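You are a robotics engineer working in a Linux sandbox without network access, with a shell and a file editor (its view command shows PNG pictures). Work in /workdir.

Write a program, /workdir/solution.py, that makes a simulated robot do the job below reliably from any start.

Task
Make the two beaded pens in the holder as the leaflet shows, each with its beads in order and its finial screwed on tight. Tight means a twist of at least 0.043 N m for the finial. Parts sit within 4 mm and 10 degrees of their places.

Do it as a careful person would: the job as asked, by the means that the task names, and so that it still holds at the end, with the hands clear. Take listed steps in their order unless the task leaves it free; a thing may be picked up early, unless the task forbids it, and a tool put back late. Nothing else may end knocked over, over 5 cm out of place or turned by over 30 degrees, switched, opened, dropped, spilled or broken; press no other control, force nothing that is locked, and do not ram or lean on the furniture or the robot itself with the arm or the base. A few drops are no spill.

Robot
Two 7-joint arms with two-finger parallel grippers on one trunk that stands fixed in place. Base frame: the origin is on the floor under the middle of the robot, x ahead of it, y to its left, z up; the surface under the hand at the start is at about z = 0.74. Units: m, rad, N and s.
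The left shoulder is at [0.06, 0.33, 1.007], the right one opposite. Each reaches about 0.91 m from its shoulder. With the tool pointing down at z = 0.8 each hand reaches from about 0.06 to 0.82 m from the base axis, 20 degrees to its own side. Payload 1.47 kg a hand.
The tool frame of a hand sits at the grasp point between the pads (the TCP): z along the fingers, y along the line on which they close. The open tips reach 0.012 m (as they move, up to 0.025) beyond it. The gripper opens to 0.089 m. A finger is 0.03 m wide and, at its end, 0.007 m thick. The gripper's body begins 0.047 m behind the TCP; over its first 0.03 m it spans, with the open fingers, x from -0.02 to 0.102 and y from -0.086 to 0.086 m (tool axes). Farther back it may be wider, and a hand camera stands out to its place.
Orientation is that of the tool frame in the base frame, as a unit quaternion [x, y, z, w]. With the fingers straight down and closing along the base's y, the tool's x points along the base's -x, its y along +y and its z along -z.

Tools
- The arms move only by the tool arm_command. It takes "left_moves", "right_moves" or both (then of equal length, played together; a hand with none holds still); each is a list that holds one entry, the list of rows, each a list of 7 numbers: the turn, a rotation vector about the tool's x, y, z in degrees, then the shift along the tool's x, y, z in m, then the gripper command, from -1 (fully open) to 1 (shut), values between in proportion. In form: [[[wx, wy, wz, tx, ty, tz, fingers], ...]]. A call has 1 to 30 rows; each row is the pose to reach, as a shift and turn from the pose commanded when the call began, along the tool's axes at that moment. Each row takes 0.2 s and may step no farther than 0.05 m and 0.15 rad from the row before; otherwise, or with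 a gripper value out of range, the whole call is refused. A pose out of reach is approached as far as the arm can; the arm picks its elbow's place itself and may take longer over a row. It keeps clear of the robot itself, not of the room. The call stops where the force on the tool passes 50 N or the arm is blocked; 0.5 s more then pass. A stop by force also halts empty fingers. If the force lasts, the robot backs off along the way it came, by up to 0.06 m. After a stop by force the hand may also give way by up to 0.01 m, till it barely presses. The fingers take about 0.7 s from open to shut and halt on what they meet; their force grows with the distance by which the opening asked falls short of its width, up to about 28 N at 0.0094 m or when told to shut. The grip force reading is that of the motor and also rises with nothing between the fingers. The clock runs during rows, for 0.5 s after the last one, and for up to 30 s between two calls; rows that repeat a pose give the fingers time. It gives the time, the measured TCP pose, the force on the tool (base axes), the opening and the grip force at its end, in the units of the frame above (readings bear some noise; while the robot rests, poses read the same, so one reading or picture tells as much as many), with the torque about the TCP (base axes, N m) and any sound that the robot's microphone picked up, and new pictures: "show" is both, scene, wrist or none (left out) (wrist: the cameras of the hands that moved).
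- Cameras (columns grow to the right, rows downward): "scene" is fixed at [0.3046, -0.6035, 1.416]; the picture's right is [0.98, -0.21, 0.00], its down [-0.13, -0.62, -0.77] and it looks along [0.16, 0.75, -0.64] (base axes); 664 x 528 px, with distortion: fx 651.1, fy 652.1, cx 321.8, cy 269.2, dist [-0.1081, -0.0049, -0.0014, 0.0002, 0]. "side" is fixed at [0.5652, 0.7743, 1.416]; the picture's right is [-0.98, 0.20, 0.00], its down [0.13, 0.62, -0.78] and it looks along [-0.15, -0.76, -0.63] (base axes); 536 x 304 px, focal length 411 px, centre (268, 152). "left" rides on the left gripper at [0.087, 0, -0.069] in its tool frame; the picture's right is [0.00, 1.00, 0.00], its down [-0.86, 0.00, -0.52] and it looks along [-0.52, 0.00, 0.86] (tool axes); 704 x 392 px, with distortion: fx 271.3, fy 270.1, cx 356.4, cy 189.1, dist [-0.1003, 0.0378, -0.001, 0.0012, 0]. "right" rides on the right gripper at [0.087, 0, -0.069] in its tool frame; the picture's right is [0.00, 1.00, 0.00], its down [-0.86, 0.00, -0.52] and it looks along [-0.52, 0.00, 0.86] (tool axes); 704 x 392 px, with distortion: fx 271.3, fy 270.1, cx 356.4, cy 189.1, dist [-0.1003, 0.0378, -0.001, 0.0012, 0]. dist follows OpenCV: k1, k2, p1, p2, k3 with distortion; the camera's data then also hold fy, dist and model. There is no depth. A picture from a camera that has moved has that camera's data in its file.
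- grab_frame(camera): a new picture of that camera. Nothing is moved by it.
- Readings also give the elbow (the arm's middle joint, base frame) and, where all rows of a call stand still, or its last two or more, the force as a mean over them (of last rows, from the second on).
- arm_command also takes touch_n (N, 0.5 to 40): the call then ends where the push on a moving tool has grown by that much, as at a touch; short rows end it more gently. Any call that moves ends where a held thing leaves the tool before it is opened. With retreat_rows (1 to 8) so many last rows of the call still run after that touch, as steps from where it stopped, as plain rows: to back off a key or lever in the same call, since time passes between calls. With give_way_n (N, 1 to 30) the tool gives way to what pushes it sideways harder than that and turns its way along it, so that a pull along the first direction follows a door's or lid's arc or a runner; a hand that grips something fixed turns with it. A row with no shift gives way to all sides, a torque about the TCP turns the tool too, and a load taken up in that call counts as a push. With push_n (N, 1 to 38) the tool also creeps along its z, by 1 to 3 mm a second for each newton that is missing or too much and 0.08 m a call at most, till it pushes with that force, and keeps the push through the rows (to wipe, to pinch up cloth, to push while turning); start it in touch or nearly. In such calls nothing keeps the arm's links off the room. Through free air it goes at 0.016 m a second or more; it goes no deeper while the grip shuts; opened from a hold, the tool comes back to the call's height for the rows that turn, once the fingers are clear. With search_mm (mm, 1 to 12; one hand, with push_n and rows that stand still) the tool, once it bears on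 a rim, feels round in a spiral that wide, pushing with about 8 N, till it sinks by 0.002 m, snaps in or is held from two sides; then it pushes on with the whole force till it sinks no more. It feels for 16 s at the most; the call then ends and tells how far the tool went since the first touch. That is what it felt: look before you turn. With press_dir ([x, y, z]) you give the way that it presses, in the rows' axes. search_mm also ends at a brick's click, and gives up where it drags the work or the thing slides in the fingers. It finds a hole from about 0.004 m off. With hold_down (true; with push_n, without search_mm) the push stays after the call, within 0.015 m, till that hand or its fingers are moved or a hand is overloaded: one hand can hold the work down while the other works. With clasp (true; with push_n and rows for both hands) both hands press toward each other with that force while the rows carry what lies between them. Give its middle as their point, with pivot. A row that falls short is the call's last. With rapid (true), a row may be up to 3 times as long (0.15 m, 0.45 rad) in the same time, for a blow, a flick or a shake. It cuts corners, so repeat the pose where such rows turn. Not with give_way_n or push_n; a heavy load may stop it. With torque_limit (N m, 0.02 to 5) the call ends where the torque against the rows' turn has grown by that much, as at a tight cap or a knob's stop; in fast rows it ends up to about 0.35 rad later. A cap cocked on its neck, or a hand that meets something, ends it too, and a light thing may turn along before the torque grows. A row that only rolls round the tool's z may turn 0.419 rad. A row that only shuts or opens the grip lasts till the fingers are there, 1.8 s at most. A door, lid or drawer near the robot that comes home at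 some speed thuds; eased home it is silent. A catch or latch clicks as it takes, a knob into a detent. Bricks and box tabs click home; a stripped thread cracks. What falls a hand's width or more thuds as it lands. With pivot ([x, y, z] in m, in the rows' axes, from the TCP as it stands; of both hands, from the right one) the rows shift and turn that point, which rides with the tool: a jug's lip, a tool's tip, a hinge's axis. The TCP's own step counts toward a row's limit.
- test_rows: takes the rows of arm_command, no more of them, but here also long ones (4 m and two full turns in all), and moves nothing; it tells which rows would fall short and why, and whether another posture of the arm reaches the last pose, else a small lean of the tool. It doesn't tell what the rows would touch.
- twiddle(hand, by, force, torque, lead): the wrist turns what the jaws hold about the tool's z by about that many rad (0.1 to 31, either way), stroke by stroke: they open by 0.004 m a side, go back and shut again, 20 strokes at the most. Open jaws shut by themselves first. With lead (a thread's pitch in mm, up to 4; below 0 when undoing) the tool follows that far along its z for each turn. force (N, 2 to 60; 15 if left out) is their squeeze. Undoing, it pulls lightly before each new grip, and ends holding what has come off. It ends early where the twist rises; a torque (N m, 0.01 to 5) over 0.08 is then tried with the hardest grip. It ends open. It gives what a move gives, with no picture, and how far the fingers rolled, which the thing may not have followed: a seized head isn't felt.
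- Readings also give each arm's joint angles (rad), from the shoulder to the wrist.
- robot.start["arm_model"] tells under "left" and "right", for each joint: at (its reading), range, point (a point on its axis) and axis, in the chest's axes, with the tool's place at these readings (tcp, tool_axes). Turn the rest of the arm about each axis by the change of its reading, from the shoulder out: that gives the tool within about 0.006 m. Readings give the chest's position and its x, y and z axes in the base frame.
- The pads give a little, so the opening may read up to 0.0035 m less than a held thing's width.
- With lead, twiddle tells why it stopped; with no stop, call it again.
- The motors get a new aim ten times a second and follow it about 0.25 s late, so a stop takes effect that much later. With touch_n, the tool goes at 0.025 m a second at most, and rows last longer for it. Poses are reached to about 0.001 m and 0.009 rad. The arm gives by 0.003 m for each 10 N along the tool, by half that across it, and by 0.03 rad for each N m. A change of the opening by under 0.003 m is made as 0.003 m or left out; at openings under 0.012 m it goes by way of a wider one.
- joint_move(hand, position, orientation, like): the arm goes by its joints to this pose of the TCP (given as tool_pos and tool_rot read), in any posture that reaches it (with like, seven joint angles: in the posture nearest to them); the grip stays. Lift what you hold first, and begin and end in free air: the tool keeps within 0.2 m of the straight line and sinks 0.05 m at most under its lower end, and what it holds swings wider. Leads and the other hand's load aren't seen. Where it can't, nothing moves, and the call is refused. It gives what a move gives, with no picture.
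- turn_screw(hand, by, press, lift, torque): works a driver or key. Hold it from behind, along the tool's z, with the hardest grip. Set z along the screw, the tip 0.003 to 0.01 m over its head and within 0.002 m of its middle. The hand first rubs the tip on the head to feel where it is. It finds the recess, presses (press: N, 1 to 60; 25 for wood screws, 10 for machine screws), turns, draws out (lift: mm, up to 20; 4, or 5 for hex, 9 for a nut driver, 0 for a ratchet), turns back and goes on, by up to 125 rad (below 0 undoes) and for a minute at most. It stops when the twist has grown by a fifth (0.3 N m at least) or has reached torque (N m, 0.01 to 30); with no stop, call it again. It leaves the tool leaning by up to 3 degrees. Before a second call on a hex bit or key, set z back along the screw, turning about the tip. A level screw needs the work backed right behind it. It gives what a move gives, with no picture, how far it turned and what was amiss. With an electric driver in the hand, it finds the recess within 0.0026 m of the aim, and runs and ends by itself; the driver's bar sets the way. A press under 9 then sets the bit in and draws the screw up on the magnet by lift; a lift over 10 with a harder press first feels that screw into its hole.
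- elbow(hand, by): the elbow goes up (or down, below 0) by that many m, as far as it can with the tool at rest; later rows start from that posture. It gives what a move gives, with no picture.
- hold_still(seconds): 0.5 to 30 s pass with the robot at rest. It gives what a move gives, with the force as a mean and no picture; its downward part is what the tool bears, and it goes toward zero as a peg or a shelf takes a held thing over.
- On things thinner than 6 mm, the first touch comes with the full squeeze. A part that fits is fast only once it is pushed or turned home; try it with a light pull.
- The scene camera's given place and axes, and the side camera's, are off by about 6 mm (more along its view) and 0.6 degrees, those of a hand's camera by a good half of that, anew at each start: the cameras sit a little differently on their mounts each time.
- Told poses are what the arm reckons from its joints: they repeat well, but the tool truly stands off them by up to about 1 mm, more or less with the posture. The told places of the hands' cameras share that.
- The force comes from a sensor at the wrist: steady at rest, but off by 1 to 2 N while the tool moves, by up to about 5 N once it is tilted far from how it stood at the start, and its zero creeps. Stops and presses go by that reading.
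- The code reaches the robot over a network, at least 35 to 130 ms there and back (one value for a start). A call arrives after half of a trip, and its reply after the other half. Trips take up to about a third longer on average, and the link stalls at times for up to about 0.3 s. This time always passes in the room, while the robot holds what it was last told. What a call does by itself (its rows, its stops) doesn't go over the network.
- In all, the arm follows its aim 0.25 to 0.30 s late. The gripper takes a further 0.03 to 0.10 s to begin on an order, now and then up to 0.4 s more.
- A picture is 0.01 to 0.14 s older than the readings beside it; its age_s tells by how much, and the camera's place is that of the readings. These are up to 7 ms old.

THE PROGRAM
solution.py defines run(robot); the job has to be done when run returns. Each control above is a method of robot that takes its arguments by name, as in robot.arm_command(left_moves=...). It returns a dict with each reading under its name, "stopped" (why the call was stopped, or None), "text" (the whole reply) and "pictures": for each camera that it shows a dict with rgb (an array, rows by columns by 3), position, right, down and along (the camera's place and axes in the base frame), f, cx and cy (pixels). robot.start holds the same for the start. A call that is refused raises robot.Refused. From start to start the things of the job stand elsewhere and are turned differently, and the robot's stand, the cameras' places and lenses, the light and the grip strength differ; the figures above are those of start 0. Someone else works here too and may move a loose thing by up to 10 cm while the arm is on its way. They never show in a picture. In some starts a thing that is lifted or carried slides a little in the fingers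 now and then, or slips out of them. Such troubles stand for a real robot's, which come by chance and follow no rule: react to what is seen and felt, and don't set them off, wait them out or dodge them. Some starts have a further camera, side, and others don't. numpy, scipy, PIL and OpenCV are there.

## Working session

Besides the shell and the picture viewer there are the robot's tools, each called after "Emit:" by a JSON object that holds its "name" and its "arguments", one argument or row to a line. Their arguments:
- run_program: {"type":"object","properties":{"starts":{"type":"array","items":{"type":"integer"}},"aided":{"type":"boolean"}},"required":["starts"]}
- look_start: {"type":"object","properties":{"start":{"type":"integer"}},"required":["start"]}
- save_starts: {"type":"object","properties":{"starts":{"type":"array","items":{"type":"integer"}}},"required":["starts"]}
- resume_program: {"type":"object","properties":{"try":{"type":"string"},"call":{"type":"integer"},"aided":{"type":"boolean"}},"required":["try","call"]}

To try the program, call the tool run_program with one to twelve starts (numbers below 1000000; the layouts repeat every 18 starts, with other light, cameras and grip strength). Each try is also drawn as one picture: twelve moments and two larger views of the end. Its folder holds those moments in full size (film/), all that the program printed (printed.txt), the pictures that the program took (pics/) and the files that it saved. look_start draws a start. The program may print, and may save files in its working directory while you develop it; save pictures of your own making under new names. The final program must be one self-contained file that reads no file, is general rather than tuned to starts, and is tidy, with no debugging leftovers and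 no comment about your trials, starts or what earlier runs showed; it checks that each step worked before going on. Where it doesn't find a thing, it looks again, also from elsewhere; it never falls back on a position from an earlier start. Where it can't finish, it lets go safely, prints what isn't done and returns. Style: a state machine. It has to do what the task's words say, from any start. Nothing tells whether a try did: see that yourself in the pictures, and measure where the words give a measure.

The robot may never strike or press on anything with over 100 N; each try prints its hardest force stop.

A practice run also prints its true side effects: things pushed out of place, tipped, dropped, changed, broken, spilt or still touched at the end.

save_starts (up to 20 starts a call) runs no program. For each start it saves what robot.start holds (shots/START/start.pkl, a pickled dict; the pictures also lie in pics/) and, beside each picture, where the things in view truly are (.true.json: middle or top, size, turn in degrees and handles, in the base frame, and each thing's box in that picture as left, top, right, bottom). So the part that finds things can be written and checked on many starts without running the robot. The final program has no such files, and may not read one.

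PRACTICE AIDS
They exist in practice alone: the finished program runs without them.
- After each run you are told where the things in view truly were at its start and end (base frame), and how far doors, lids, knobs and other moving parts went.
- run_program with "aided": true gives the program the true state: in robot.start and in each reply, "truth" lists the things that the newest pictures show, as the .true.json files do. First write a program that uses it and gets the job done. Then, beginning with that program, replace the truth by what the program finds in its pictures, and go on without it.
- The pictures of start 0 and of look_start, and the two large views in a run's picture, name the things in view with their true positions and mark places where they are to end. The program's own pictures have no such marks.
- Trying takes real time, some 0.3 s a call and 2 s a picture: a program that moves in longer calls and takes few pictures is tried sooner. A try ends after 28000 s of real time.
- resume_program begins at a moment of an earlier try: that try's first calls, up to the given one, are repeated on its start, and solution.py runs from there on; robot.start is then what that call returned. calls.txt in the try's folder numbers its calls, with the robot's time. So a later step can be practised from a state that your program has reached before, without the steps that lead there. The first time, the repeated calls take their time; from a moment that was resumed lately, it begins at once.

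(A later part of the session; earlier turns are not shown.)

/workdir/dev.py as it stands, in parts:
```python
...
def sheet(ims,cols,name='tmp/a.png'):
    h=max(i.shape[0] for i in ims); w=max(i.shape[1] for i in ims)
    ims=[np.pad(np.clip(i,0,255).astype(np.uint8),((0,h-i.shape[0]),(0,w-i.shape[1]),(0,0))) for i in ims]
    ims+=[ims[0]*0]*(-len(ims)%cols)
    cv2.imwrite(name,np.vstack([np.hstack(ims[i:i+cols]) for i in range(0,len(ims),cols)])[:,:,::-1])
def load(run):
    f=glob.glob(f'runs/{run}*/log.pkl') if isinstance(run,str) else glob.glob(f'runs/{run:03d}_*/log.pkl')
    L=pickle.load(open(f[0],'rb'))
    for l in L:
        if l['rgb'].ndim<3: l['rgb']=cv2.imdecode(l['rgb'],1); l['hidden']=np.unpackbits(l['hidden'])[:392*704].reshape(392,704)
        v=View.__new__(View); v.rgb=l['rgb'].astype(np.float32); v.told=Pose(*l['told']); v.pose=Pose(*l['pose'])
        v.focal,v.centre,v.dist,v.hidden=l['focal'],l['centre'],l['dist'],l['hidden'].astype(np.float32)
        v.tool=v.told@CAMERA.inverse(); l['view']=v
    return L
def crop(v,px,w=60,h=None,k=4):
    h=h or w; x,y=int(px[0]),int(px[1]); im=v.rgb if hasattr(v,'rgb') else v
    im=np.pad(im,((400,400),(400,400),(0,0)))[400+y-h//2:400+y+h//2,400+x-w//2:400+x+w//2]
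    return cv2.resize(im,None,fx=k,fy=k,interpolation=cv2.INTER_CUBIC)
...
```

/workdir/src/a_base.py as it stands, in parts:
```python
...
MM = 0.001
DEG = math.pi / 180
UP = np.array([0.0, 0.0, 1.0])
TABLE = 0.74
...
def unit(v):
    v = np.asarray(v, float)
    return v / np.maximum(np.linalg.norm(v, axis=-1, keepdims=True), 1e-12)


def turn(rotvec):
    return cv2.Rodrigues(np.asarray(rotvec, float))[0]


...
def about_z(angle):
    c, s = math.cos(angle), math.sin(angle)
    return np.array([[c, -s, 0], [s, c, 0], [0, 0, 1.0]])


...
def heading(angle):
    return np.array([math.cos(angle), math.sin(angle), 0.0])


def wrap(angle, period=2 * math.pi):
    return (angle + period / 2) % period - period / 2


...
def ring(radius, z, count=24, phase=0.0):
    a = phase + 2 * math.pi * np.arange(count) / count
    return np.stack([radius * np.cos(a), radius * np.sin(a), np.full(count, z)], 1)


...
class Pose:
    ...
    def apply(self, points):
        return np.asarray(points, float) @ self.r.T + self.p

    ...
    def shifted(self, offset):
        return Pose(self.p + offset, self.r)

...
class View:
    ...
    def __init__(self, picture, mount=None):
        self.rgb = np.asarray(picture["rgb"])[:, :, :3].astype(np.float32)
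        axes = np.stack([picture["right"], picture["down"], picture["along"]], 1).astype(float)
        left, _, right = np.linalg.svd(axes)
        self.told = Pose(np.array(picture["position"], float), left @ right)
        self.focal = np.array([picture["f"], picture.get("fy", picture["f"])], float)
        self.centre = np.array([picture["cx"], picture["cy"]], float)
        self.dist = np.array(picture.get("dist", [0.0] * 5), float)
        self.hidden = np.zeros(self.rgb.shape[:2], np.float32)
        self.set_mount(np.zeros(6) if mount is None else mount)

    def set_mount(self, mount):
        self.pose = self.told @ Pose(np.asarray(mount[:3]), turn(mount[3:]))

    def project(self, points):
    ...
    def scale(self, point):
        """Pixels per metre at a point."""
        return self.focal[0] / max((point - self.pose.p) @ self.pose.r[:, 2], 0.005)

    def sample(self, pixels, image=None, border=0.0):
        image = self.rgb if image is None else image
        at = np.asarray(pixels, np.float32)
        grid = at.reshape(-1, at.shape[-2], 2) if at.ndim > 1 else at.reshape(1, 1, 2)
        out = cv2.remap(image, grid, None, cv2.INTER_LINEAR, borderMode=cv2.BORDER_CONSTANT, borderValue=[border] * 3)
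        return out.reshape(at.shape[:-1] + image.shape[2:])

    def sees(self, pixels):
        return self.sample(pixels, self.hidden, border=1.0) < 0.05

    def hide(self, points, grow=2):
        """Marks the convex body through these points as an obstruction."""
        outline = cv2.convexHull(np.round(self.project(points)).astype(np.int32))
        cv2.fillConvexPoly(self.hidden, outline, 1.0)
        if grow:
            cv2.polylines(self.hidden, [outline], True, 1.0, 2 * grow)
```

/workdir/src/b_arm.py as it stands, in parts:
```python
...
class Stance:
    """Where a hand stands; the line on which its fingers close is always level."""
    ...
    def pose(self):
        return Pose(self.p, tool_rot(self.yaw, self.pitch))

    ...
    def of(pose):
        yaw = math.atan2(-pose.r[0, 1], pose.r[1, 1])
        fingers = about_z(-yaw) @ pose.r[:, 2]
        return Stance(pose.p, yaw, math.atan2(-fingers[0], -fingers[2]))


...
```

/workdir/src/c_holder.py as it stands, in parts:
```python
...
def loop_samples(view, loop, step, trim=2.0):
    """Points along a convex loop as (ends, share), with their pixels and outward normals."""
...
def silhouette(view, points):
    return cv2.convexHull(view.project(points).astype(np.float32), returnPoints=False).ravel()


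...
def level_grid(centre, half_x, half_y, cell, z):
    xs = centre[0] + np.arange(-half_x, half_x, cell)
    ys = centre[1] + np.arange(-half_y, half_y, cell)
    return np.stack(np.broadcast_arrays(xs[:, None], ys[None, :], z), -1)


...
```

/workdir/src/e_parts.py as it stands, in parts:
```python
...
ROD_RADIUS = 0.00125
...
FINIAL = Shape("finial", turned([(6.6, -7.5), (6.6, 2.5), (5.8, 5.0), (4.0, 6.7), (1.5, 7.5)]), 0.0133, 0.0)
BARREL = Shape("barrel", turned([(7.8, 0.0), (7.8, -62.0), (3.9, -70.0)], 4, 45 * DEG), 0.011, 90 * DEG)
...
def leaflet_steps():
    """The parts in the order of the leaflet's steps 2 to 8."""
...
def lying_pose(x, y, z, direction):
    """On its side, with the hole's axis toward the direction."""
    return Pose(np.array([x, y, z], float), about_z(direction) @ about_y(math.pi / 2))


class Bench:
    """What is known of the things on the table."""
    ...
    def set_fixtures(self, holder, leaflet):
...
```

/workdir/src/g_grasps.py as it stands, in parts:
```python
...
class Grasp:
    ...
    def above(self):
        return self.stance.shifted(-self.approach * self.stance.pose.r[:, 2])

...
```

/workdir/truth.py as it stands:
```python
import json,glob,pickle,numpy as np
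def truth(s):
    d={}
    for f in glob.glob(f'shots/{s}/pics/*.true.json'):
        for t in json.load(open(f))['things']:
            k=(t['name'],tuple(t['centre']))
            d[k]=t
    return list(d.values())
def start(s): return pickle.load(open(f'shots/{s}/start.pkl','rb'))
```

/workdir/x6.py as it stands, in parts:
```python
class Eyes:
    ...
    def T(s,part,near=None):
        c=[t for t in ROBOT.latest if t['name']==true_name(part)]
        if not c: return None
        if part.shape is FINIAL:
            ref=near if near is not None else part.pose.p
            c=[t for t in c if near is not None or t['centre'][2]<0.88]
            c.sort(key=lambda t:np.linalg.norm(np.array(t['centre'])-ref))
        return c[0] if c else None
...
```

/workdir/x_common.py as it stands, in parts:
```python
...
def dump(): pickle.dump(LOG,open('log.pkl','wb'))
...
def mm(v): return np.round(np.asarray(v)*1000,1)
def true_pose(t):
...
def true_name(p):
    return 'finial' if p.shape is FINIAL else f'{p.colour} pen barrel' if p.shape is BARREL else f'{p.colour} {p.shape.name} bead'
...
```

```bash
cd /workdir && cat > t6.py <<'E'
from dev import *
for f in sorted(glob.glob('runs/01[78]_*')):
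    L=pickle.load(open(f+'/log.pkl','rb')); n=int(f.split('start')[1]); last={t['name']:t for t in truth(n) if t['name']!='finial'}; ev=[]
    B=leaflet_steps()
    for l in L:
        cur=l['part'] is not None and true_name(B[l['part']])
        for t in l['truth']:
            if t['name'] in('finial','leaflet'): continue
            o=last.get(t['name'])
            if o and t['name']!=cur and o['centre'][2]<0.76 and t['centre'][2]<0.76 and np.linalg.norm(np.array(o['centre'])-t['centre'])>0.002 and not o.get('cur'): ev.append((t['name'],o['centre'],t['centre'],l['tag'],l['clock']))
            last[t['name']]=dict(t,cur=t['name']==cur and l['tag']=='set_aside')
    print(f,len(L),ev)
L=load('018_start8')
for i,l in enumerate(L):
    if l['part']==5: print(l['tag'],l['clock'],mm(l['tool'][0]),[(t['centre'],t['tilt']) for t in l['truth'] if 'white' in t['name']])
L=load('018_start16')
for i,l in enumerate(L):
    if l['part'] in(2,1) : print(l['tag'],l['arm'],l['clock'],mm(l['tool'][0]),np.round(Stance.of(Pose(*l['tool'])).yaw/DEG))
E
python t6.py; grep -A3 -B3 blocked runs/018_start16/out.txt | cut -c1-250
```

```text
runs/017_start1 87 []
runs/017_start5 81 []
runs/018_start10 84 []
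runs/018_start11 93 []
runs/018_start16 88 []
runs/018_start2 78 []
runs/018_start3 81 []
runs/018_start6 84 []
runs/018_start7 81 []
runs/018_start8 90 []
locate 101.2 [662.7  10.3 838.7] [([0.725, 0.006, 0.744], 0)]
pick 103.5 [7.134e+02 2.000e-01 8.129e+02] [([0.725, 0.006, 0.744], 0)]
set_aside 112.1 [ 628.8 -216.8  812.6] [([0.63, -0.216, 0.787], 0)]
locate 316.3 [ 599.1 -163.1  838.2] [([0.64, -0.21, 0.744], 0)]
pick 319.4 [ 639.8 -209.8  811.5] [([0.64, -0.21, 0.744], 0)]
recover 332.4 [ 564.4 -171.6  934. ] [([0.661, -0.212, 0.744], 0)]
locate 334.4 [ 620.1 -165.4  838.2] [([0.661, -0.212, 0.744], 0)]
pick 337.3 [ 661.  -212.7  811.9] [([0.661, -0.212, 0.744], 0)]
align 347.2 [575.5  39.9 937.2] [([0.576, 0.04, 0.915], 0)]
verify 356.2 [575.1  39.9 936.9] [([0.575, 0.04, 0.846], 0)]
locate right 76.2 [530.7 -70.5 841.3] 176.0
pick right 79.6 [592.7 -74.5 811.5] -130.0
set_aside right 86.7 [610.2 -30.  811.3] -130.0
locate right 152.9 [ 481.5 -335.5  840.7] 145.0
pick right 156.6 [ 529.4 -406.6  809.7] 85.0
align right 170.7 [ 501.4 -190.7  884.3] -180.0
verify right 179.3 [ 448.8 -190.4  857. ] -180.0
recover right 190.0 [ 340.9 -179.9  933.4] 172.0
locate right 192.7 [558.6   2.2 841.9] 148.0
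pick right 196.0 [611.1 -30.5 811.3] -130.0
align right 205.2 [ 525.8 -190.   937.5] -180.0
verify right 214.4 [ 524.9 -189.4  937.4] -180.0
   [joint_move] [ 0.46  0.05 -0.    1.72 -0.    1.37  0.46]
   [joint_move] [-0.01 -0.46  0.11  2.54 -0.47  0.69  1.03]
   [joint_move] [ 0.31 -0.06 -0.    1.84 -0.    1.36  0.3 ]
   [arm_command stopped: stopped in row 4 (right hand): the arm was blocked (arm near the robot's body); the commanded pose is now the measured one]
locate, green cube (right pen): the right hand did not arrive (stopped in row 4 (right hand): the arm was blocked (arm near the robot's body); the commanded pose is now the measured one)
   [joint_move] [ 0.61 -0.88  0.1   2.79 -0.41  0.89  1.04]
FOUND [0.611, -0.03, 0.747] 0 5.0
   [joint_move] [ 0.76 -0.25  0.08  2.37 -0.53  0.66  1.05]
```

```bash
cd /workdir && cat > t4.py <<'E'
from dev import *
ims=[]
for r,k in (('018_start7',(2,11)),('018_start6',(2,11)),('018_start10',(2,11)),('017_start5',(2,1))):
    L=load(r)
    ims+=[L[i]['view'].rgb for i in k]
sheet(ims,2)
E
python t4.py
```

```text
(no output)
```

View /workdir/tmp/a.png

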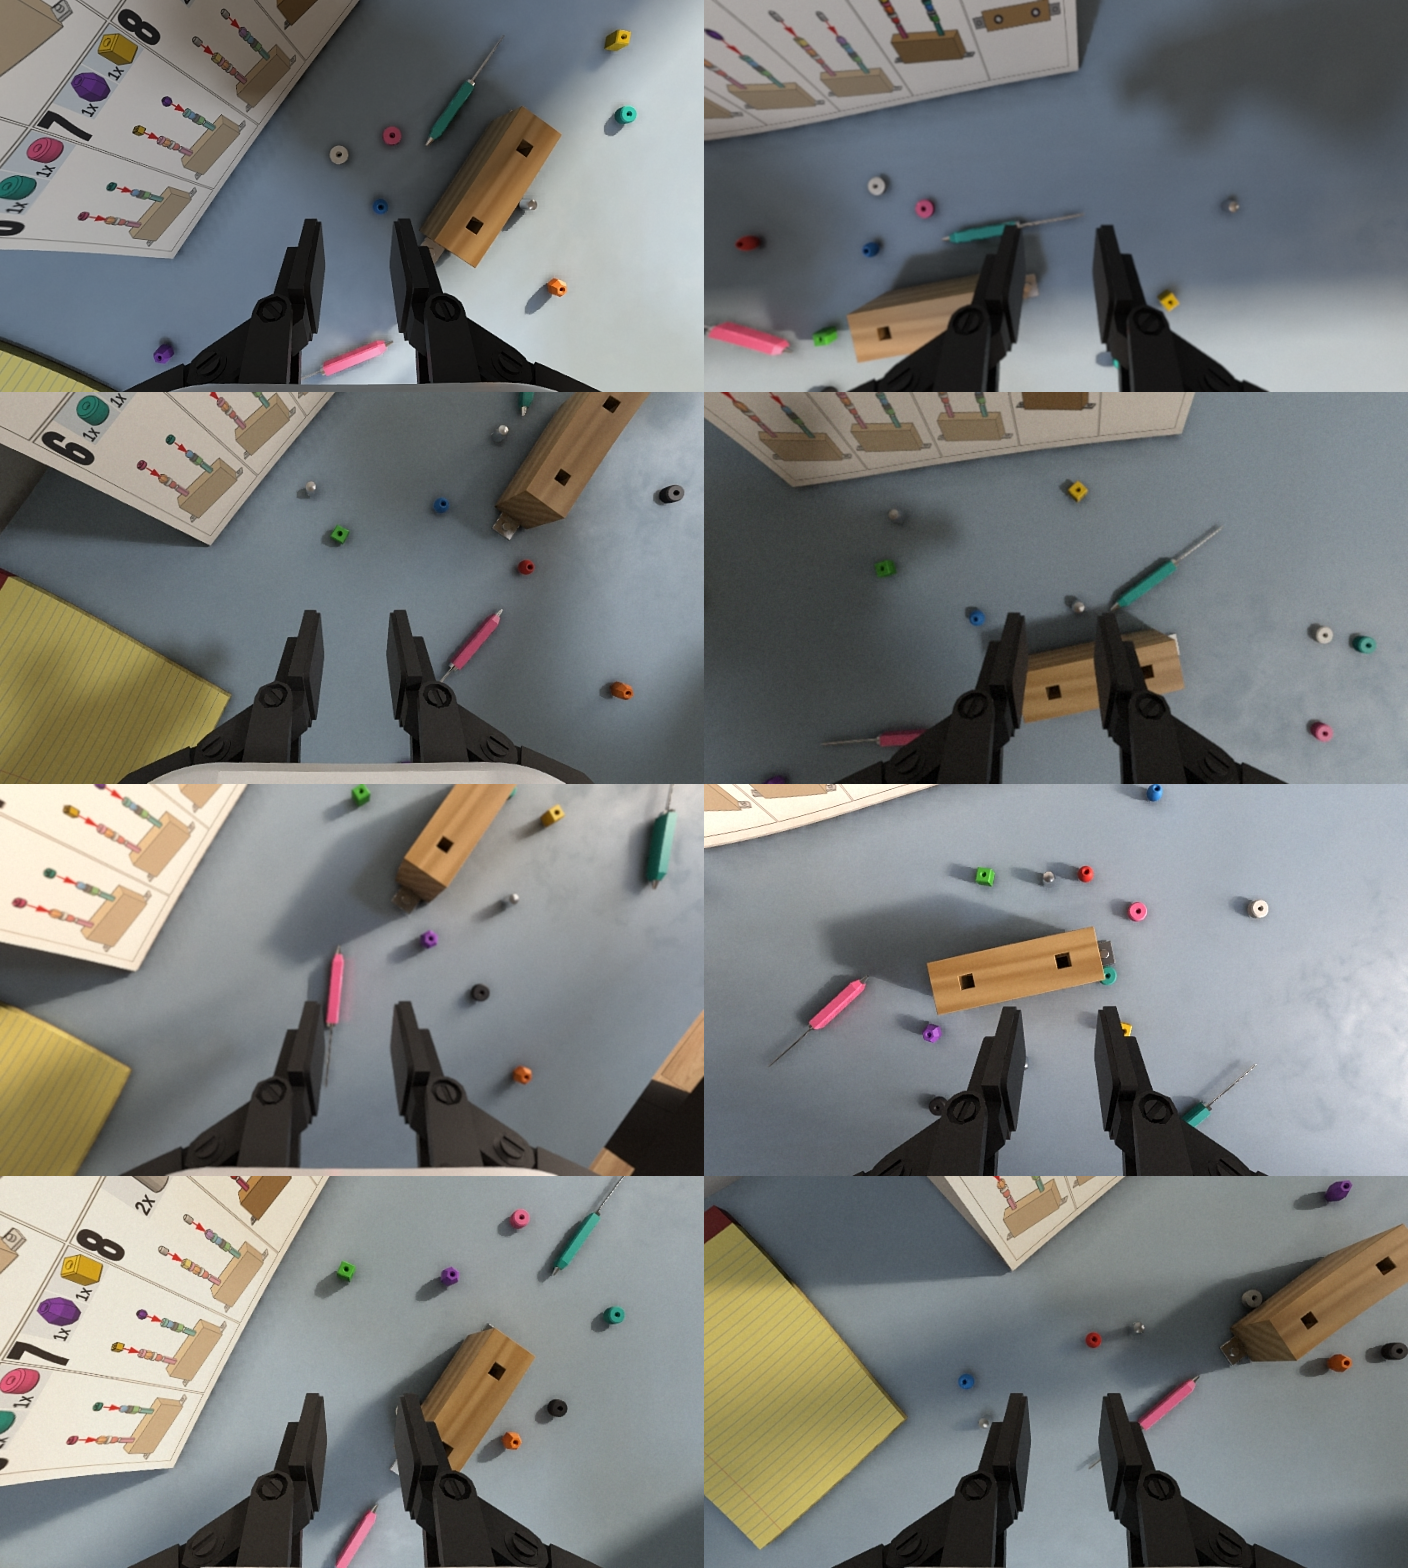

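```bash
cd /workdir && cat >> dev.py <<'E'
def restore(l,bench=None):
    """bench with the logged fixtures and the true poses at that picture"""
    b=Bench(); h=Pose(*l['holder']) if l.get('holder') else bench.holder
    b.set_fixtures(h,Pose(*l['leaflet']))
    for p,m,q in zip(b.parts,l['mounted'],l['poses']):
        p.mounted=m; p.pose=q and Pose(*q)
    return b
def runs(pat='01[78]'):
    return [f[5:] for f in sorted(glob.glob('runs/%s_*'%pat))]
def survey_of(L):
    """the calibrated survey views, the bench after them, and the true poses"""
    S=[l for l in L if l['tag']=='calibrate']; first=L[len(S)]; b=restore(first)
    M={}
    for l in L[len(S):]: M.setdefault(l['arm'],l['mount'])
    for l in S: l['view'].set_mount(M[l['arm']])
    return [l['view'] for l in S],b
E
cat > t6.py <<'E'
from dev import *
D=[]
for r in runs():
    L=load(r); V,b=survey_of(L)
    for v in V:
        for blk in b.fixtures: v.hide(blk.corners)
        lg=np.log(v.rgb+8)
        for p in b.parts:
            c=p.pose.apply([0,0,-0.03]) if p.shape is BARREL else p.pose.p
            if v.scale(c)<700 or (v.pose.p-c)[2]/np.linalg.norm(v.pose.p-c)<0.6: continue
            rad=0.0035 if p.shape is BARREL else p.shape.radius*0.62 if p.shape is not FINIAL else 0.003
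            ray=unit(c-v.pose.p); e1=unit(np.cross(ray,[0.3,0.9,0.1])); e2=np.cross(ray,e1); A=np.stack([e1,e2,ray])
            pi=v.project(c+ring(rad,0)@A); po=v.project(c*[1,1,0]+ring(0.024,TABLE))
            if not v.sees(pi).all() or v.sees(po).mean()<0.5: continue
            i=np.median(v.sample(pi,lg),0); o=np.median(v.sample(po,lg)[v.sees(po)],0)
            D.append((p.colour,p.shape.name,r,*i,*o))
pickle.dump(D,open('tmp/col.pkl','wb'))
import itertools
col=dict(pink=(255,105,180),teal=(0,170,160),green=(0,200,0),red=(255,0,0),black=(0,0,0),white=(170,170,170),blue=(0,80,255),orange=(255,140,0),purple=(140,0,200),yellow=(220,200,0),chrome=(120,90,40))
ims=[]
for mode in range(3):
    im=np.full((520,480,3),255,np.uint8)
    for d in D:
        i,o=np.array(d[3:6]),np.array(d[6:9]); x=i-o if mode else i
        if mode<2: q=(240+110*(x[0]-x[1]),200-130*(x[2]-x[1]))
        else: q=(240+330*(x[0]-x[2]),200-150*x.mean())
        cv2.circle(im,(int(q[0]),int(q[1])),2,col[d[0]],-1)
    ims.append(im)
sheet(ims,3)
for c in col:
    X=np.array([np.array(d[3:6])-d[6:9] for d in D if d[0]==c]); print(c,len(X),np.round(np.median(X,0),2),np.round(np.percentile(X.mean(1),[2,98]),2))
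O=np.array([d[6:9] for d in D]); print(np.percentile(O[:,0]-O[:,1],[1,50,99]),np.percentile(O[:,2]-O[:,1],[1,50,99]))
E
python t6.py
```

```text
pink 170 [ 0.43 -0.35 -0.14] [-0.26  0.18]
teal 154 [-0.9   0.   -0.12] [-0.84  0.02]
green 86 [-0.68 -0.12 -1.02] [-0.95 -0.32]
red 81 [ 0.11 -1.05 -1.2 ] [-1.18 -0.42]
black 101 [-0.97 -1.08 -1.14] [-1.31 -0.62]
white 80 [0.4  0.26 0.14] [-0.16  0.36]
blue 80 [-1.1  -0.45 -0.1 ] [-0.96 -0.34]
orange 94 [ 0.24 -0.43 -1.31] [-1.02 -0.18]
purple 74 [-0.28 -0.85 -0.2 ] [-0.94 -0.11]
yellow 81 [ 0.22 -0.07 -1.41] [-0.96 -0.14]
chrome 187 [-0.14 -0.2  -0.23] [-0.5   0.22]
[-0.26537799 -0.08581495  0.1375808 ] [-0.02666442  0.08174586  0.19035962]
```

View /workdir/tmp/a.png

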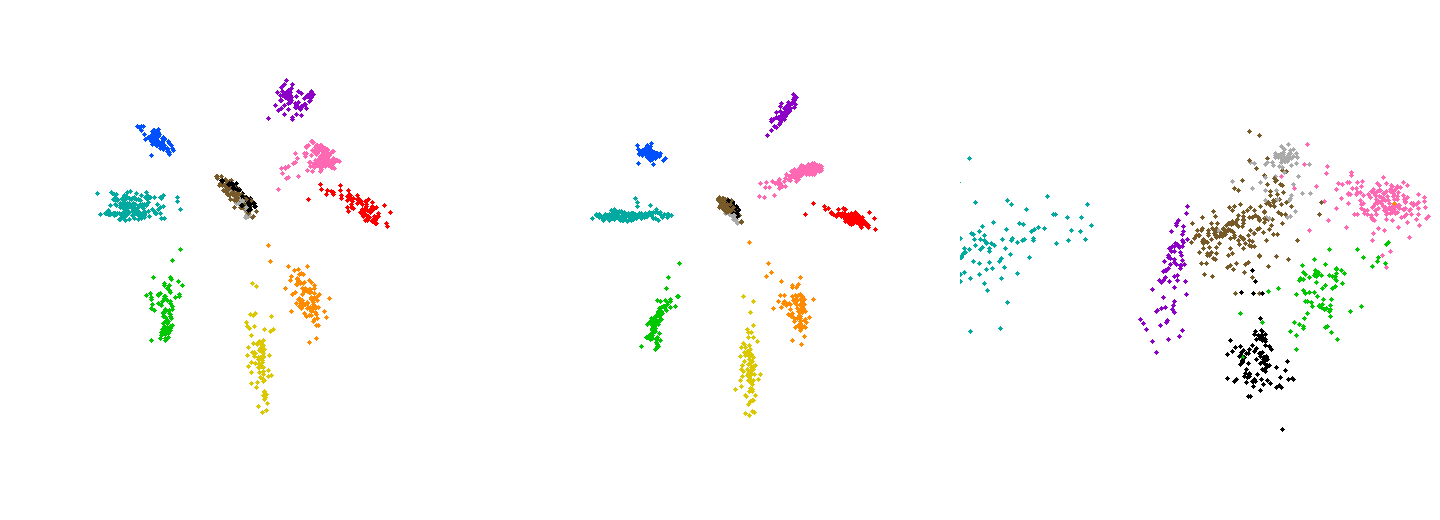

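```bash
cd /workdir && cat > t4.py <<'E'
from dev import *
rows=[[] for _ in range(8)]
for r in runs():
    L=load(r)
    for j,(k,tag) in enumerate(((4,'locate'),(5,'locate'),(5,'pick'),(12,'locate'),(13,'locate'),(12,'pick'),(13,'pick'),(7,'locate'))):
        l=[l for l in L if l['part']==k and l['tag']==tag][-1]; v=l['view']
        rows[j].append(crop(v,v.project(l['poses'][k][0]),48,48,3))
sheet(sum(rows,[]),10)
E
python t4.py
```

```text
(no output)
```

View /workdir/tmp/a.png

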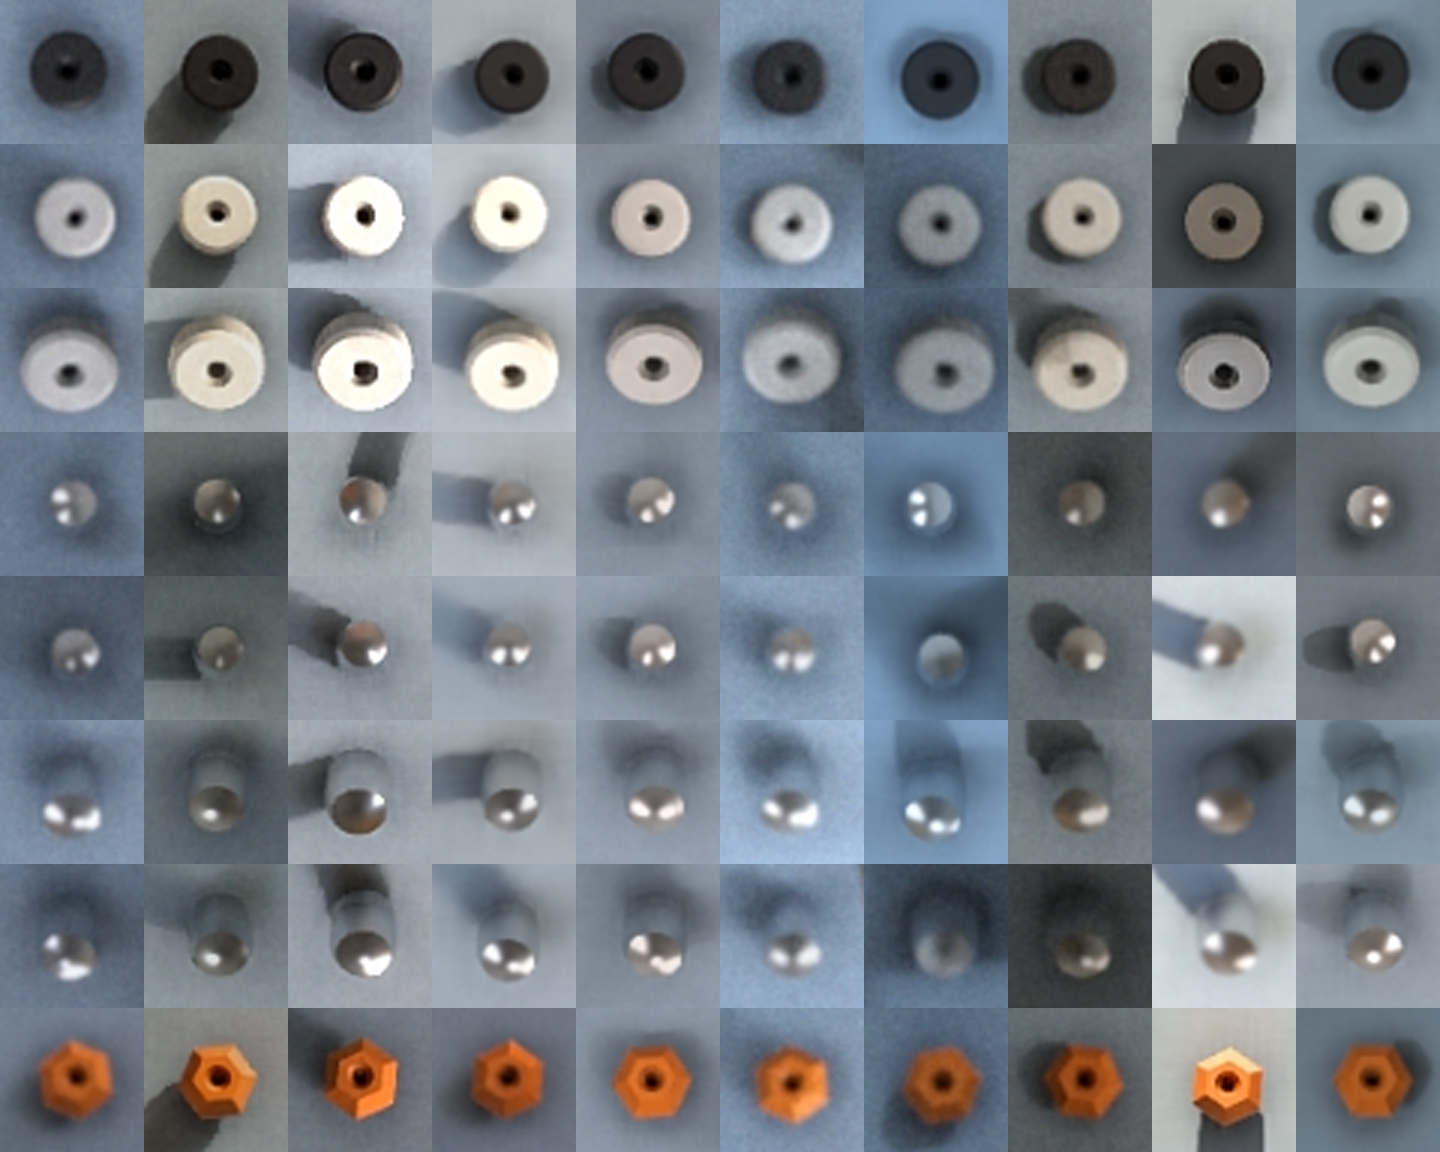

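```bash
cd /workdir && cat > src/f_seeing.py <<'E'


# ---------------------------------------------------------------- seeing the parts

# Colours as (log red/green, log blue/green), against a neutral grey.
TINTS = {"red": (1.04, -0.06), "pink": (0.66, 0.30), "purple": (0.45, 0.74), "blue": (-0.77, 0.44), "teal": (-1.02, -0.03),
         "green": (-0.68, -0.81), "yellow": (0.17, -1.25), "orange": (0.55, -0.79)}
TABLE_TINT = np.array([-0.12, 0.09])
DOME_RADIUS = 0.0074


def tint_of(logs):
    return np.stack([logs[..., 0] - logs[..., 1], logs[..., 2] - logs[..., 1]], -1)


def likeness(colour, contrast):
    """From 0 to 1: how well a pixel fits a colour, given its log ratios to the table beside it."""
    tint, light = tint_of(contrast) + TABLE_TINT, contrast.mean(-1)
    if colour in TINTS:
        along = unit(TINTS[colour])
        depth, aside = tint @ along, np.abs(tint @ [-along[1], along[0]])
        return np.clip((depth - 0.15) / 0.2, 0, 1) * np.clip((0.4 - aside / np.maximum(depth, 0.01)) / 0.18, 0, 1)
    grey = np.clip((0.42 - np.linalg.norm(tint, axis=-1)) / 0.12, 0, 1)
    warmth = contrast[..., 0] - contrast[..., 2]
    if colour == "black":
        return grey * np.clip((-light - 0.35) / 0.4, 0, 1) * np.clip(1 + warmth / 0.15, 0, 1)
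    return grey * np.clip((np.maximum(light, 0) + np.maximum(warmth, 0) - 0.04) / 0.2, 0, 1) * np.clip((light + 0.8) / 0.3, 0, 1)


def slopes_of(view):
    """The picture's slopes to the right and downward, relative to the local brightness."""
    if view.slopes is None:
        smooth = cv2.GaussianBlur(view.rgb, (0, 0), 0.7)
        level = cv2.GaussianBlur(view.rgb.mean(2), (0, 0), 5)[..., None] + 20
        view.slopes = [cv2.Sobel(smooth, cv2.CV_32F, dx, 1 - dx, scale=1 / 8) / level for dx in (1, 0)]
    return view.slopes


def sky_patch(view, pose):
    """The rim of the patch in which a finial's dome mirrors what is above the table; its sides vanish against the table."""
    centre = pose.apply([0, 0, FINIAL.height / 2 - DOME_RADIUS])
    return centre + DOME_RADIUS * unit(unit(view.pose.p - centre) + ring(1, 0))


class Outline:
    """A part's expected outline in a view."""

    def __init__(self, view, part, pose, mirrored_sky):
        self.view, self.colour = view, part.colour
        points = sky_patch(view, pose) if mirrored_sky and part.shape is FINIAL else pose.apply(part.shape.points)
        _, _, self.pixels, self.normals = loop_samples(view, points[silhouette(view, points)], 1.5, 1.0)
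        middle = points.mean(0)
        self.middle = view.project(middle)
        self.flow = (view.project(middle + MM * np.eye(3)) - self.middle) / MM

    def evidence(self, shifts):
        """For each shift of the part: the summed strength of the edges on its outline, and how much of it is in sight."""
        view = self.view
        pixels = self.pixels + (shifts @ self.flow)[:, None]
        right, down = (view.sample(pixels, slope) for slope in slopes_of(view))
        across = right * self.normals[:, :1] + down * self.normals[:, 1:]
        along = down * self.normals[:, :1] - right * self.normals[:, 1:]
        if self.colour in TINTS:
            a, b = TINTS[self.colour]
            direction = np.exp(0.5 * np.array([a, 0, b]))
            direction = unit(direction - direction.mean())
            strength = -across @ direction - 0.5 * np.abs(along @ direction)
        else:
            weigh = np.array([[0.2, 0.2, 0.2], [0.9, 0, -0.9]]).T
            strength = np.linalg.norm(across @ weigh, axis=-1) - 0.7 * np.linalg.norm(along @ weigh, axis=-1)
        strength = np.maximum(strength - 0.002, 0)
        visible = view.sees(pixels)
        return (visible * strength / (strength + 0.025)).mean(1), visible.mean(1)

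    def inner(self):
        """Pixels well inside the outline."""
        return np.vstack([self.middle + share * (self.pixels - self.middle) for share in (0.5, 0.7)])

    def contrast(self):
        """Log ratios of the pixels inside the outline to the ground round it, or None where either is hidden."""
        view, inner = self.view, self.inner()
        outer = np.vstack([self.pixels + reach * np.linalg.norm(self.flow, axis=0).max() * self.normals for reach in (0.008, 0.014)])
        inner, outer = inner[view.sees(inner)], outer[view.sees(outer)]
        if min(len(inner), len(outer)) < 10:
            return None
        return np.log(view.sample(inner) + 8) - np.median(np.log(view.sample(outer) + 8), 0)


def settle(views, part, pose, axes, reach, turns=(0.0,), turn_axis=UP, mirrored_sky=True):
    """The pose near the given one whose outline fits best, and the strength of that outline from 0 to 1.

    The part is shifted along the axes, by up to reach, and turned about its middle."""
    middle = part.shape.points.mean(0)
    step = max(reach / 6, 0.0006)
    turn_step = abs(turns[1] - turns[0]) if len(turns) > 1 else 0.0
    for _ in range(3):
        ticks = np.arange(-round(reach / step), round(reach / step) + 1) * step
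        shifts = np.stack(np.meshgrid(*[ticks] * len(axes)), -1).reshape(-1, len(axes)) @ np.asarray(axes, float)
        best = (-1.0, pose)
        for angle in turns:
            rot = turn(angle * np.asarray(turn_axis)) @ pose.r
            turned_pose = Pose(pose.apply(middle) - rot @ middle, rot)
            strength, seen = np.sum([Outline(view, part, turned_pose, mirrored_sky).evidence(shifts) for view in views], 0)
            scores = strength / np.maximum(seen, 0.5)
            if scores.max() > best[0]:
                best = (float(scores.max()), turned_pose.shifted(shifts[scores.argmax()]))
        score, pose = best
        reach, step, turn_step = step, step / 3, turn_step / 3
        turns = turn_step * np.arange(-2, 3) if turn_step else (0.0,)
    return pose, score


def streak(view, start, end, radius):
    """How clearly a thin line stands out between two points."""
    points = np.linspace(start, end, 24)
    pixels = view.project(points)
    along = unit(pixels[-1] - pixels[0])
    width = radius * view.scale(points[12])
    offsets = np.concatenate([[-width - 2.5, width + 2.5], np.linspace(-width, width, 5)])
    rows = pixels[:, None] + offsets[:, None] * [along[1], -along[0]]
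    logs = np.log(view.sample(rows) + 8)
    apart = np.minimum(*(np.linalg.norm(logs[:, 2:] - logs[:, side:side + 1], axis=2) for side in (0, 1))).max(1)
    visible = view.sees(rows).all(1)
    return float((np.minimum(apart / 0.25, 1) * visible).sum() / max(visible.sum(), 8))


class TopView:
    """The table from above as some views show it: each cell's log ratios to the table round it."""
    CELL = 0.002

    def __init__(self, views, centre, half_x, half_y, level):
        self.grid = level_grid(centre, half_x, half_y, self.CELL, level + 0.009)
        self.layers = []
        for view in views:
            pixels = view.project(self.grid)
            toward = view.pose.p - self.grid
            distance = np.linalg.norm(toward, axis=2)
            steep = toward[..., 2] / distance
            visible = view.sees(pixels) & (steep > 0.5) & (toward @ view.pose.r[:, 2] < -0.4 * distance)
            if visible.sum() < 100:
                continue
            nearest = ndimage.distance_transform_edt(~visible, return_distances=False, return_indices=True)
            colours = view.sample(pixels, cv2.GaussianBlur(view.rgb, (0, 0), 0.7))
            ground = cv2.medianBlur(np.clip(colours[tuple(nearest)], 0, 255).round().astype(np.uint8), 23)
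            self.layers.append((np.log((colours + 8) / (ground.astype(np.float32) + 8)), visible * (0.25 * steep / distance) ** 2))

    def likeness(self, colour):
        total = sum((likeness(colour, contrast) * weight for contrast, weight in self.layers), np.zeros(self.grid.shape[:2]))
        return (total / (sum(weight for _, weight in self.layers) + 0.08)).astype(np.float32)

    def peaks(self, match, count, apart):
        cells = 2 * round(apart / self.CELL) + 1
        rows, columns = np.nonzero((match == ndimage.maximum_filter(match, cells)) & (match > 0.08))
        return [(rows[i], columns[i]) for i in np.argsort(-match[rows, columns])[:count]]

    def spots(self, part, count):
        """Poses at which the part may lie."""
        evidence = self.likeness(part.colour)
        offsets = level_grid([0, 0], 0.0401, 0.0401, self.CELL, 0.0)

        def matched(beyond):
            inside, around = beyond < 0, (beyond > 0.003) & (beyond < 0.009)
            return cv2.filter2D(evidence, -1, (inside / inside.sum() - around / around.sum()).astype(np.float32))

        if part.shape is not BARREL:
            radius = 0.005 if part.shape is FINIAL else part.shape.width / 2
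            match = matched(np.linalg.norm(offsets, axis=2) - radius)
            drop = np.array([0, 0, part.shape.height / 2 - 0.009])
            return [Pose(self.grid[at] + drop) for at in self.peaks(match, count, 0.008)]
        directions = np.arange(24) * 7.5 * DEG
        matches = np.array([matched((np.abs(offsets @ about_z(direction))[..., :2] - [0.033, 0.0055]).max(2)) for direction in directions])
        poses = []
        for at in self.peaks(matches.max(0), count, 0.03):
            for direction in directions[matches[(slice(None), *at)].argmax()] + np.array([0, math.pi]):
                poses.append(lying_pose(*self.grid[at] + 0.033 * heading(direction) - 0.0035 * UP, direction))
        return poses


@dataclass
class Sighting:
    pose: Pose
    outline: float
    colour: float
    mark: float       # a bead's hole or a pen's rod

    @property
    def score(self):
        return self.outline * self.colour * (0.7 + 0.3 * self.mark)


def hole_darkness(view, part, pose):
    """How much darker the hole's mouth on top is than the face round it, from 0 to 1; None where it is hidden."""
    top = part.shape.height / 2
    mouth, face = (view.project(pose.apply(ring(radius, top - sunk, 12))) for radius, sunk in ((0.0008, 0.001), (0.0046, 0)))
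    if not view.sees(np.vstack([mouth, face])).all():
        return None
    inside, around = (np.log(view.sample(pixels).max(1) + 8) for pixels in (mouth, face))
    return float(np.clip((np.percentile(around, 30) - inside.mean()) / 0.3, 0, 1))


def best_views(views, point, count):
    """The views that show a point nearest and most nearly from above."""
    def worth(view):
        toward = view.pose.p - point
        if toward @ view.pose.r[:, 2] > -0.4 * np.linalg.norm(toward):
            return 0
        return view.sees(view.project(point + ring(0.008, 0, 8))).mean() ** 2 * toward[2] ** 2 / np.linalg.norm(toward) ** 3
    return [view for view in sorted(views, key=worth, reverse=True)[:count] if worth(view) > 0.3]


def sight(views, part, pose, reach=0.0036):
    """Fits a part that lies on the table near a pose."""
    shape = part.shape
    views = best_views(views, pose.apply(shape.points.mean(0)), 3)
    if not views:
        return Sighting(pose, 0, 0, 0)
    turns = np.arange(-2, 3) * 3 * DEG if shape is BARREL else np.arange(0, shape.period - 0.01, 10 * DEG) if shape.period else (0.0,)
    pose, outline = settle(views, part, pose, np.eye(3)[:2], reach, turns)
    contrasts = [Outline(view, part, pose, True).contrast() for view in views]
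    colours = [likeness(part.colour, contrast).mean() for contrast in contrasts if contrast is not None]
    if shape is BARREL:
        marks = [streak(view, pose.apply([0, 0, 0.012]), pose.apply([0, 0, 0.06]), ROD_RADIUS) for view in views]
    else:
        marks = [mark for mark in (hole_darkness(view, part, pose) for view in views) if mark is not None]
    mark = float(np.mean(marks)) if marks else 0.5
    return Sighting(pose, outline, float(np.mean(colours)) if colours else 0.0, 1 - mark if shape is FINIAL else mark)
E
sed -i 's/^        self.hidden = np.zeros(self.rgb.shape\[:2\], np.float32)/&\n        self.slopes = None/' src/a_base.py
sed -i "s/v.tool=v.told@CAMERA.inverse(); l\['view'\]=v/v.tool=v.told@CAMERA.inverse(); v.slopes=None; l['view']=v/" dev.py
cat > t7.py <<'E'
from dev import *
def tpose(l,part,near):
    c=[t for t in l['truth'] if t['name']==true_name(part)]
    c.sort(key=lambda t:np.linalg.norm(np.array(t['centre'])-near))
    return true_pose(c[0]) if c else None
if __name__=='__main__':
  R={}
  rng=np.random.default_rng(0)
  for r in runs():
    for l in load(r):
        if l['tag'] not in('locate','pick'): continue
        b=restore(l); p=b.parts[l['part']]; v=l['view']; T=tpose(l,p,p.pose.p)
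        for blk in b.fixtures[:1]: v.hide(blk.corners,0)
        s=sight([v],p,T.shifted(np.append(rng.uniform(-2,2,2),0)*MM))
        d=(s.pose.p-T.p)*1000; e=v.tool.r.T@d
        dy=wrap(math.atan2(*(T.r.T@s.pose.r)[[1,0],0]),p.shape.period)/DEG if p.shape.period and p.shape is not BARREL else math.degrees(math.acos(min(1,s.pose.r[:,2]@T.r[:,2])))
        R.setdefault((l['tag'],p.colour,p.shape.name),[]).append((*e[:2],dy,s.outline,s.colour,s.mark))
        if np.linalg.norm(d)>2.2 or s.score<0.15: print(r,l['tag'],p,np.round(d,1),np.round([s.outline,s.colour,s.mark],2))
  for k,x in sorted(R.items()):
    x=np.array(x); print(*k,len(x),'mean',np.round(x[:,:3].mean(0),1),'sd',np.round(x[:,:3].std(0),1),'min',np.round(x[:,3:].min(0),2),'med',np.round(np.median(x[:,3:],0),2))
E
time python t7.py
```

```text
017_start1 pick chrome finial (right pen) [-3.4  0.2  0. ] [0.66 0.88 1.  ]
017_start1 pick pink barrel (left pen) [ 2.6 -1.5  0. ] [0.62 0.96 1.  ]
017_start1 pick teal barrel (right pen) [-1.5  2.1  0. ] [0.61 0.96 0.94]
017_start1 pick chrome finial (right pen) [-3.4 -0.5  0. ] [0.62 0.89 0.61]
017_start1 pick chrome finial (left pen) [-2.5 -1.5  0. ] [0.63 0.95 1.  ]
017_start5 pick pink barrel (left pen) [ 0.2 -2.6  0. ] [0.64 1.   1.  ]
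018_start10 pick teal disc (right pen) [0.3 0.2 0. ] [0 0 0]
018_start10 pick pink barrel (left pen) [ 2.9 -4.1  0. ] [0.67 1.   0.99]
018_start10 pick chrome finial (right pen) [-1.4  2.   0. ] [0.7  0.23 0.31]
018_start11 pick pink barrel (left pen) [ 0.7 -2.4  0. ] [0.62 0.96 0.97]
018_start11 pick chrome finial (right pen) [-2.3  0.4  0. ] [0.61 0.4  1.  ]
018_start11 pick chrome finial (left pen) [-3.  -1.9  0. ] [0.59 0.58 0.46]
018_start16 pick pink barrel (left pen) [ 1.9 -1.9  0. ] [0.61 0.95 1.  ]
018_start2 pick chrome finial (right pen) [-2.8 -0.1  0. ] [0.6  0.87 0.94]
018_start2 pick chrome finial (left pen) [-2.3  0.2  0. ] [0.58 0.86 0.22]
018_start3 pick teal barrel (right pen) [-2.2  2.4  0. ] [0.55 0.96 0.99]
018_start3 pick chrome finial (right pen) [-3.9 -0.7  0. ] [0.64 0.85 1.  ]
018_start6 pick chrome finial (right pen) [-2.6  1.5  0. ] [0.7 1.  1. ]
018_start6 pick pink barrel (left pen) [-0.1 -2.3  0. ] [0.58 0.91 1.  ]
018_start7 pick chrome finial (left pen) [-1.8  0.1  0. ] [0.54 0.36 0.  ]
018_start7 pick pink barrel (left pen) [-1.8 -1.9  0. ] [0.63 0.99 1.  ]
018_start8 pick pink barrel (left pen) [ 1.4 -3.3  0. ] [0.64 0.96 1.  ]
018_start8 locate chrome finial (left pen) [ 1.4 -1.7  0. ] [0.78 1.   1.  ]
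locate black disc 13 mean [-0.1 -0.2  0. ] sd [0.5 0.7 0. ] min [0.61 1.   1.  ] med [0.81 1.   1.  ]
locate blue round 10 mean [-0.3  0.5  0. ] sd [0.6 0.7 0. ] min [0.75 1.   1.  ] med [0.82 1.   1.  ]
locate chrome finial 25 mean [ 0.4 -0.1  0. ] sd [0.7 0.7 0. ] min [0.49 0.53 0.52] med [0.72 1.   0.99]
locate green cube 12 mean [-0.1 -0.   0. ] sd [0.8 0.6 0.9] min [0.82 1.   1.  ] med [0.84 1.   1.  ]
locate orange hexagon 12 mean [ 0.3 -0.1 -0.2] sd [0.6 0.4 0.9] min [0.83 1.   1.  ] med [0.89 1.   1.  ]
locate pink barrel 11 mean [-0.1  0.1  0.3] sd [0.7 0.5 0.2] min [0.83 1.   0.75] med [0.84 1.   0.99]
locate pink disc 11 mean [-0.1 -0.3  0. ] sd [0.5 0.6 0. ] min [0.81 1.   1.  ] med [0.84 1.   1.  ]
locate purple hexagon 12 mean [ 0.  -0.1 -0.1] sd [0.7 0.7 0.8] min [0.75 1.   1.  ] med [0.77 1.   1.  ]
locate red round 10 mean [-0.1 -0.3  0. ] sd [0.5 0.7 0. ] min [0.88 1.   1.  ] med [0.9 1.  1. ]
locate teal barrel 10 mean [0.  0.4 0.3] sd [0.6 0.6 0.4] min [0.78 1.   0.56] med [0.81 1.   0.95]
locate teal disc 12 mean [-0.   0.4  0. ] sd [0.6 0.7 0. ] min [0.78 1.   1.  ] med [0.82 1.   1.  ]
locate white disc 13 mean [-0.  0.  0.] sd [0.6 0.5 0. ] min [0.76 1.   1.  ] med [0.8 1.  1. ]
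locate yellow cube 11 mean [-0.1  0.1  0.2] sd [0.6 0.4 0.6] min [0.88 1.   1.  ] med [0.89 1.   1.  ]
pick black disc 13 mean [ 0.2 -0.   0. ] sd [0.6 0.7 0. ] min [0.69 0.92 0.5 ] med [0.83 1.   1.  ]
pick blue round 10 mean [-0.1 -0.   0. ] sd [0.9 0.4 0. ] min [0.73 0.97 1.  ] med [0.79 1.   1.  ]
pick chrome finial 25 mean [-2.2 -0.   0. ] sd [0.7 0.7 0. ] min [0.54 0.23 0.  ] med [0.63 0.87 1.  ]
pick green cube 12 mean [-0.6  0.1  0.2] sd [0.8 0.9 0.6] min [0.74 1.   1.  ] med [0.77 1.   1.  ]
pick orange hexagon 12 mean [ 0.1 -0.  -0.1] sd [0.8 0.5 0.7] min [0.82 0.71 1.  ] med [0.86 0.96 1.  ]
pick pink barrel 11 mean [-2.2  0.1  0.4] sd [0.9 0.7 0.3] min [0.57 0.86 0.61] med [0.62 0.96 1.  ]
pick pink disc 11 mean [-0.4 -0.1  0. ] sd [0.7 0.6 0. ] min [0.78 0.98 1.  ] med [0.81 1.   1.  ]
pick purple hexagon 12 mean [ 0.1 -0.1 -0.1] sd [0.8 0.8 0.7] min [0.68 1.   1.  ] med [0.72 1.   1.  ]
pick red round 10 mean [-0.1 -0.1  0. ] sd [0.8 0.6 0. ] min [0.86 1.   1.  ] med [0.87 1.   1.  ]
pick teal barrel 10 mean [-1.1  0.1  0.4] sd [0.9 0.8 0.5] min [0.42 0.81 0.9 ] med [0.62 0.96 0.99]
pick teal disc 12 mean [-0.1 -0.1  0. ] sd [0.8 0.6 0. ] min [0. 0. 0.] med [0.76 1.   1.  ]
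pick white disc 13 mean [ 0.1 -0.1  0. ] sd [0.7 0.7 0. ] min [0.58 0.96 1.  ] med [0.67 1.   1.  ]
pick yellow cube 11 mean [-0.3  0.2  0.5] sd [0.7 0.6 0.7] min [0.82 1.   1.  ] med [0.84 1.   1.  ]
real	0m9.949s
user	0m9.483s
sys	0m0.651s
```

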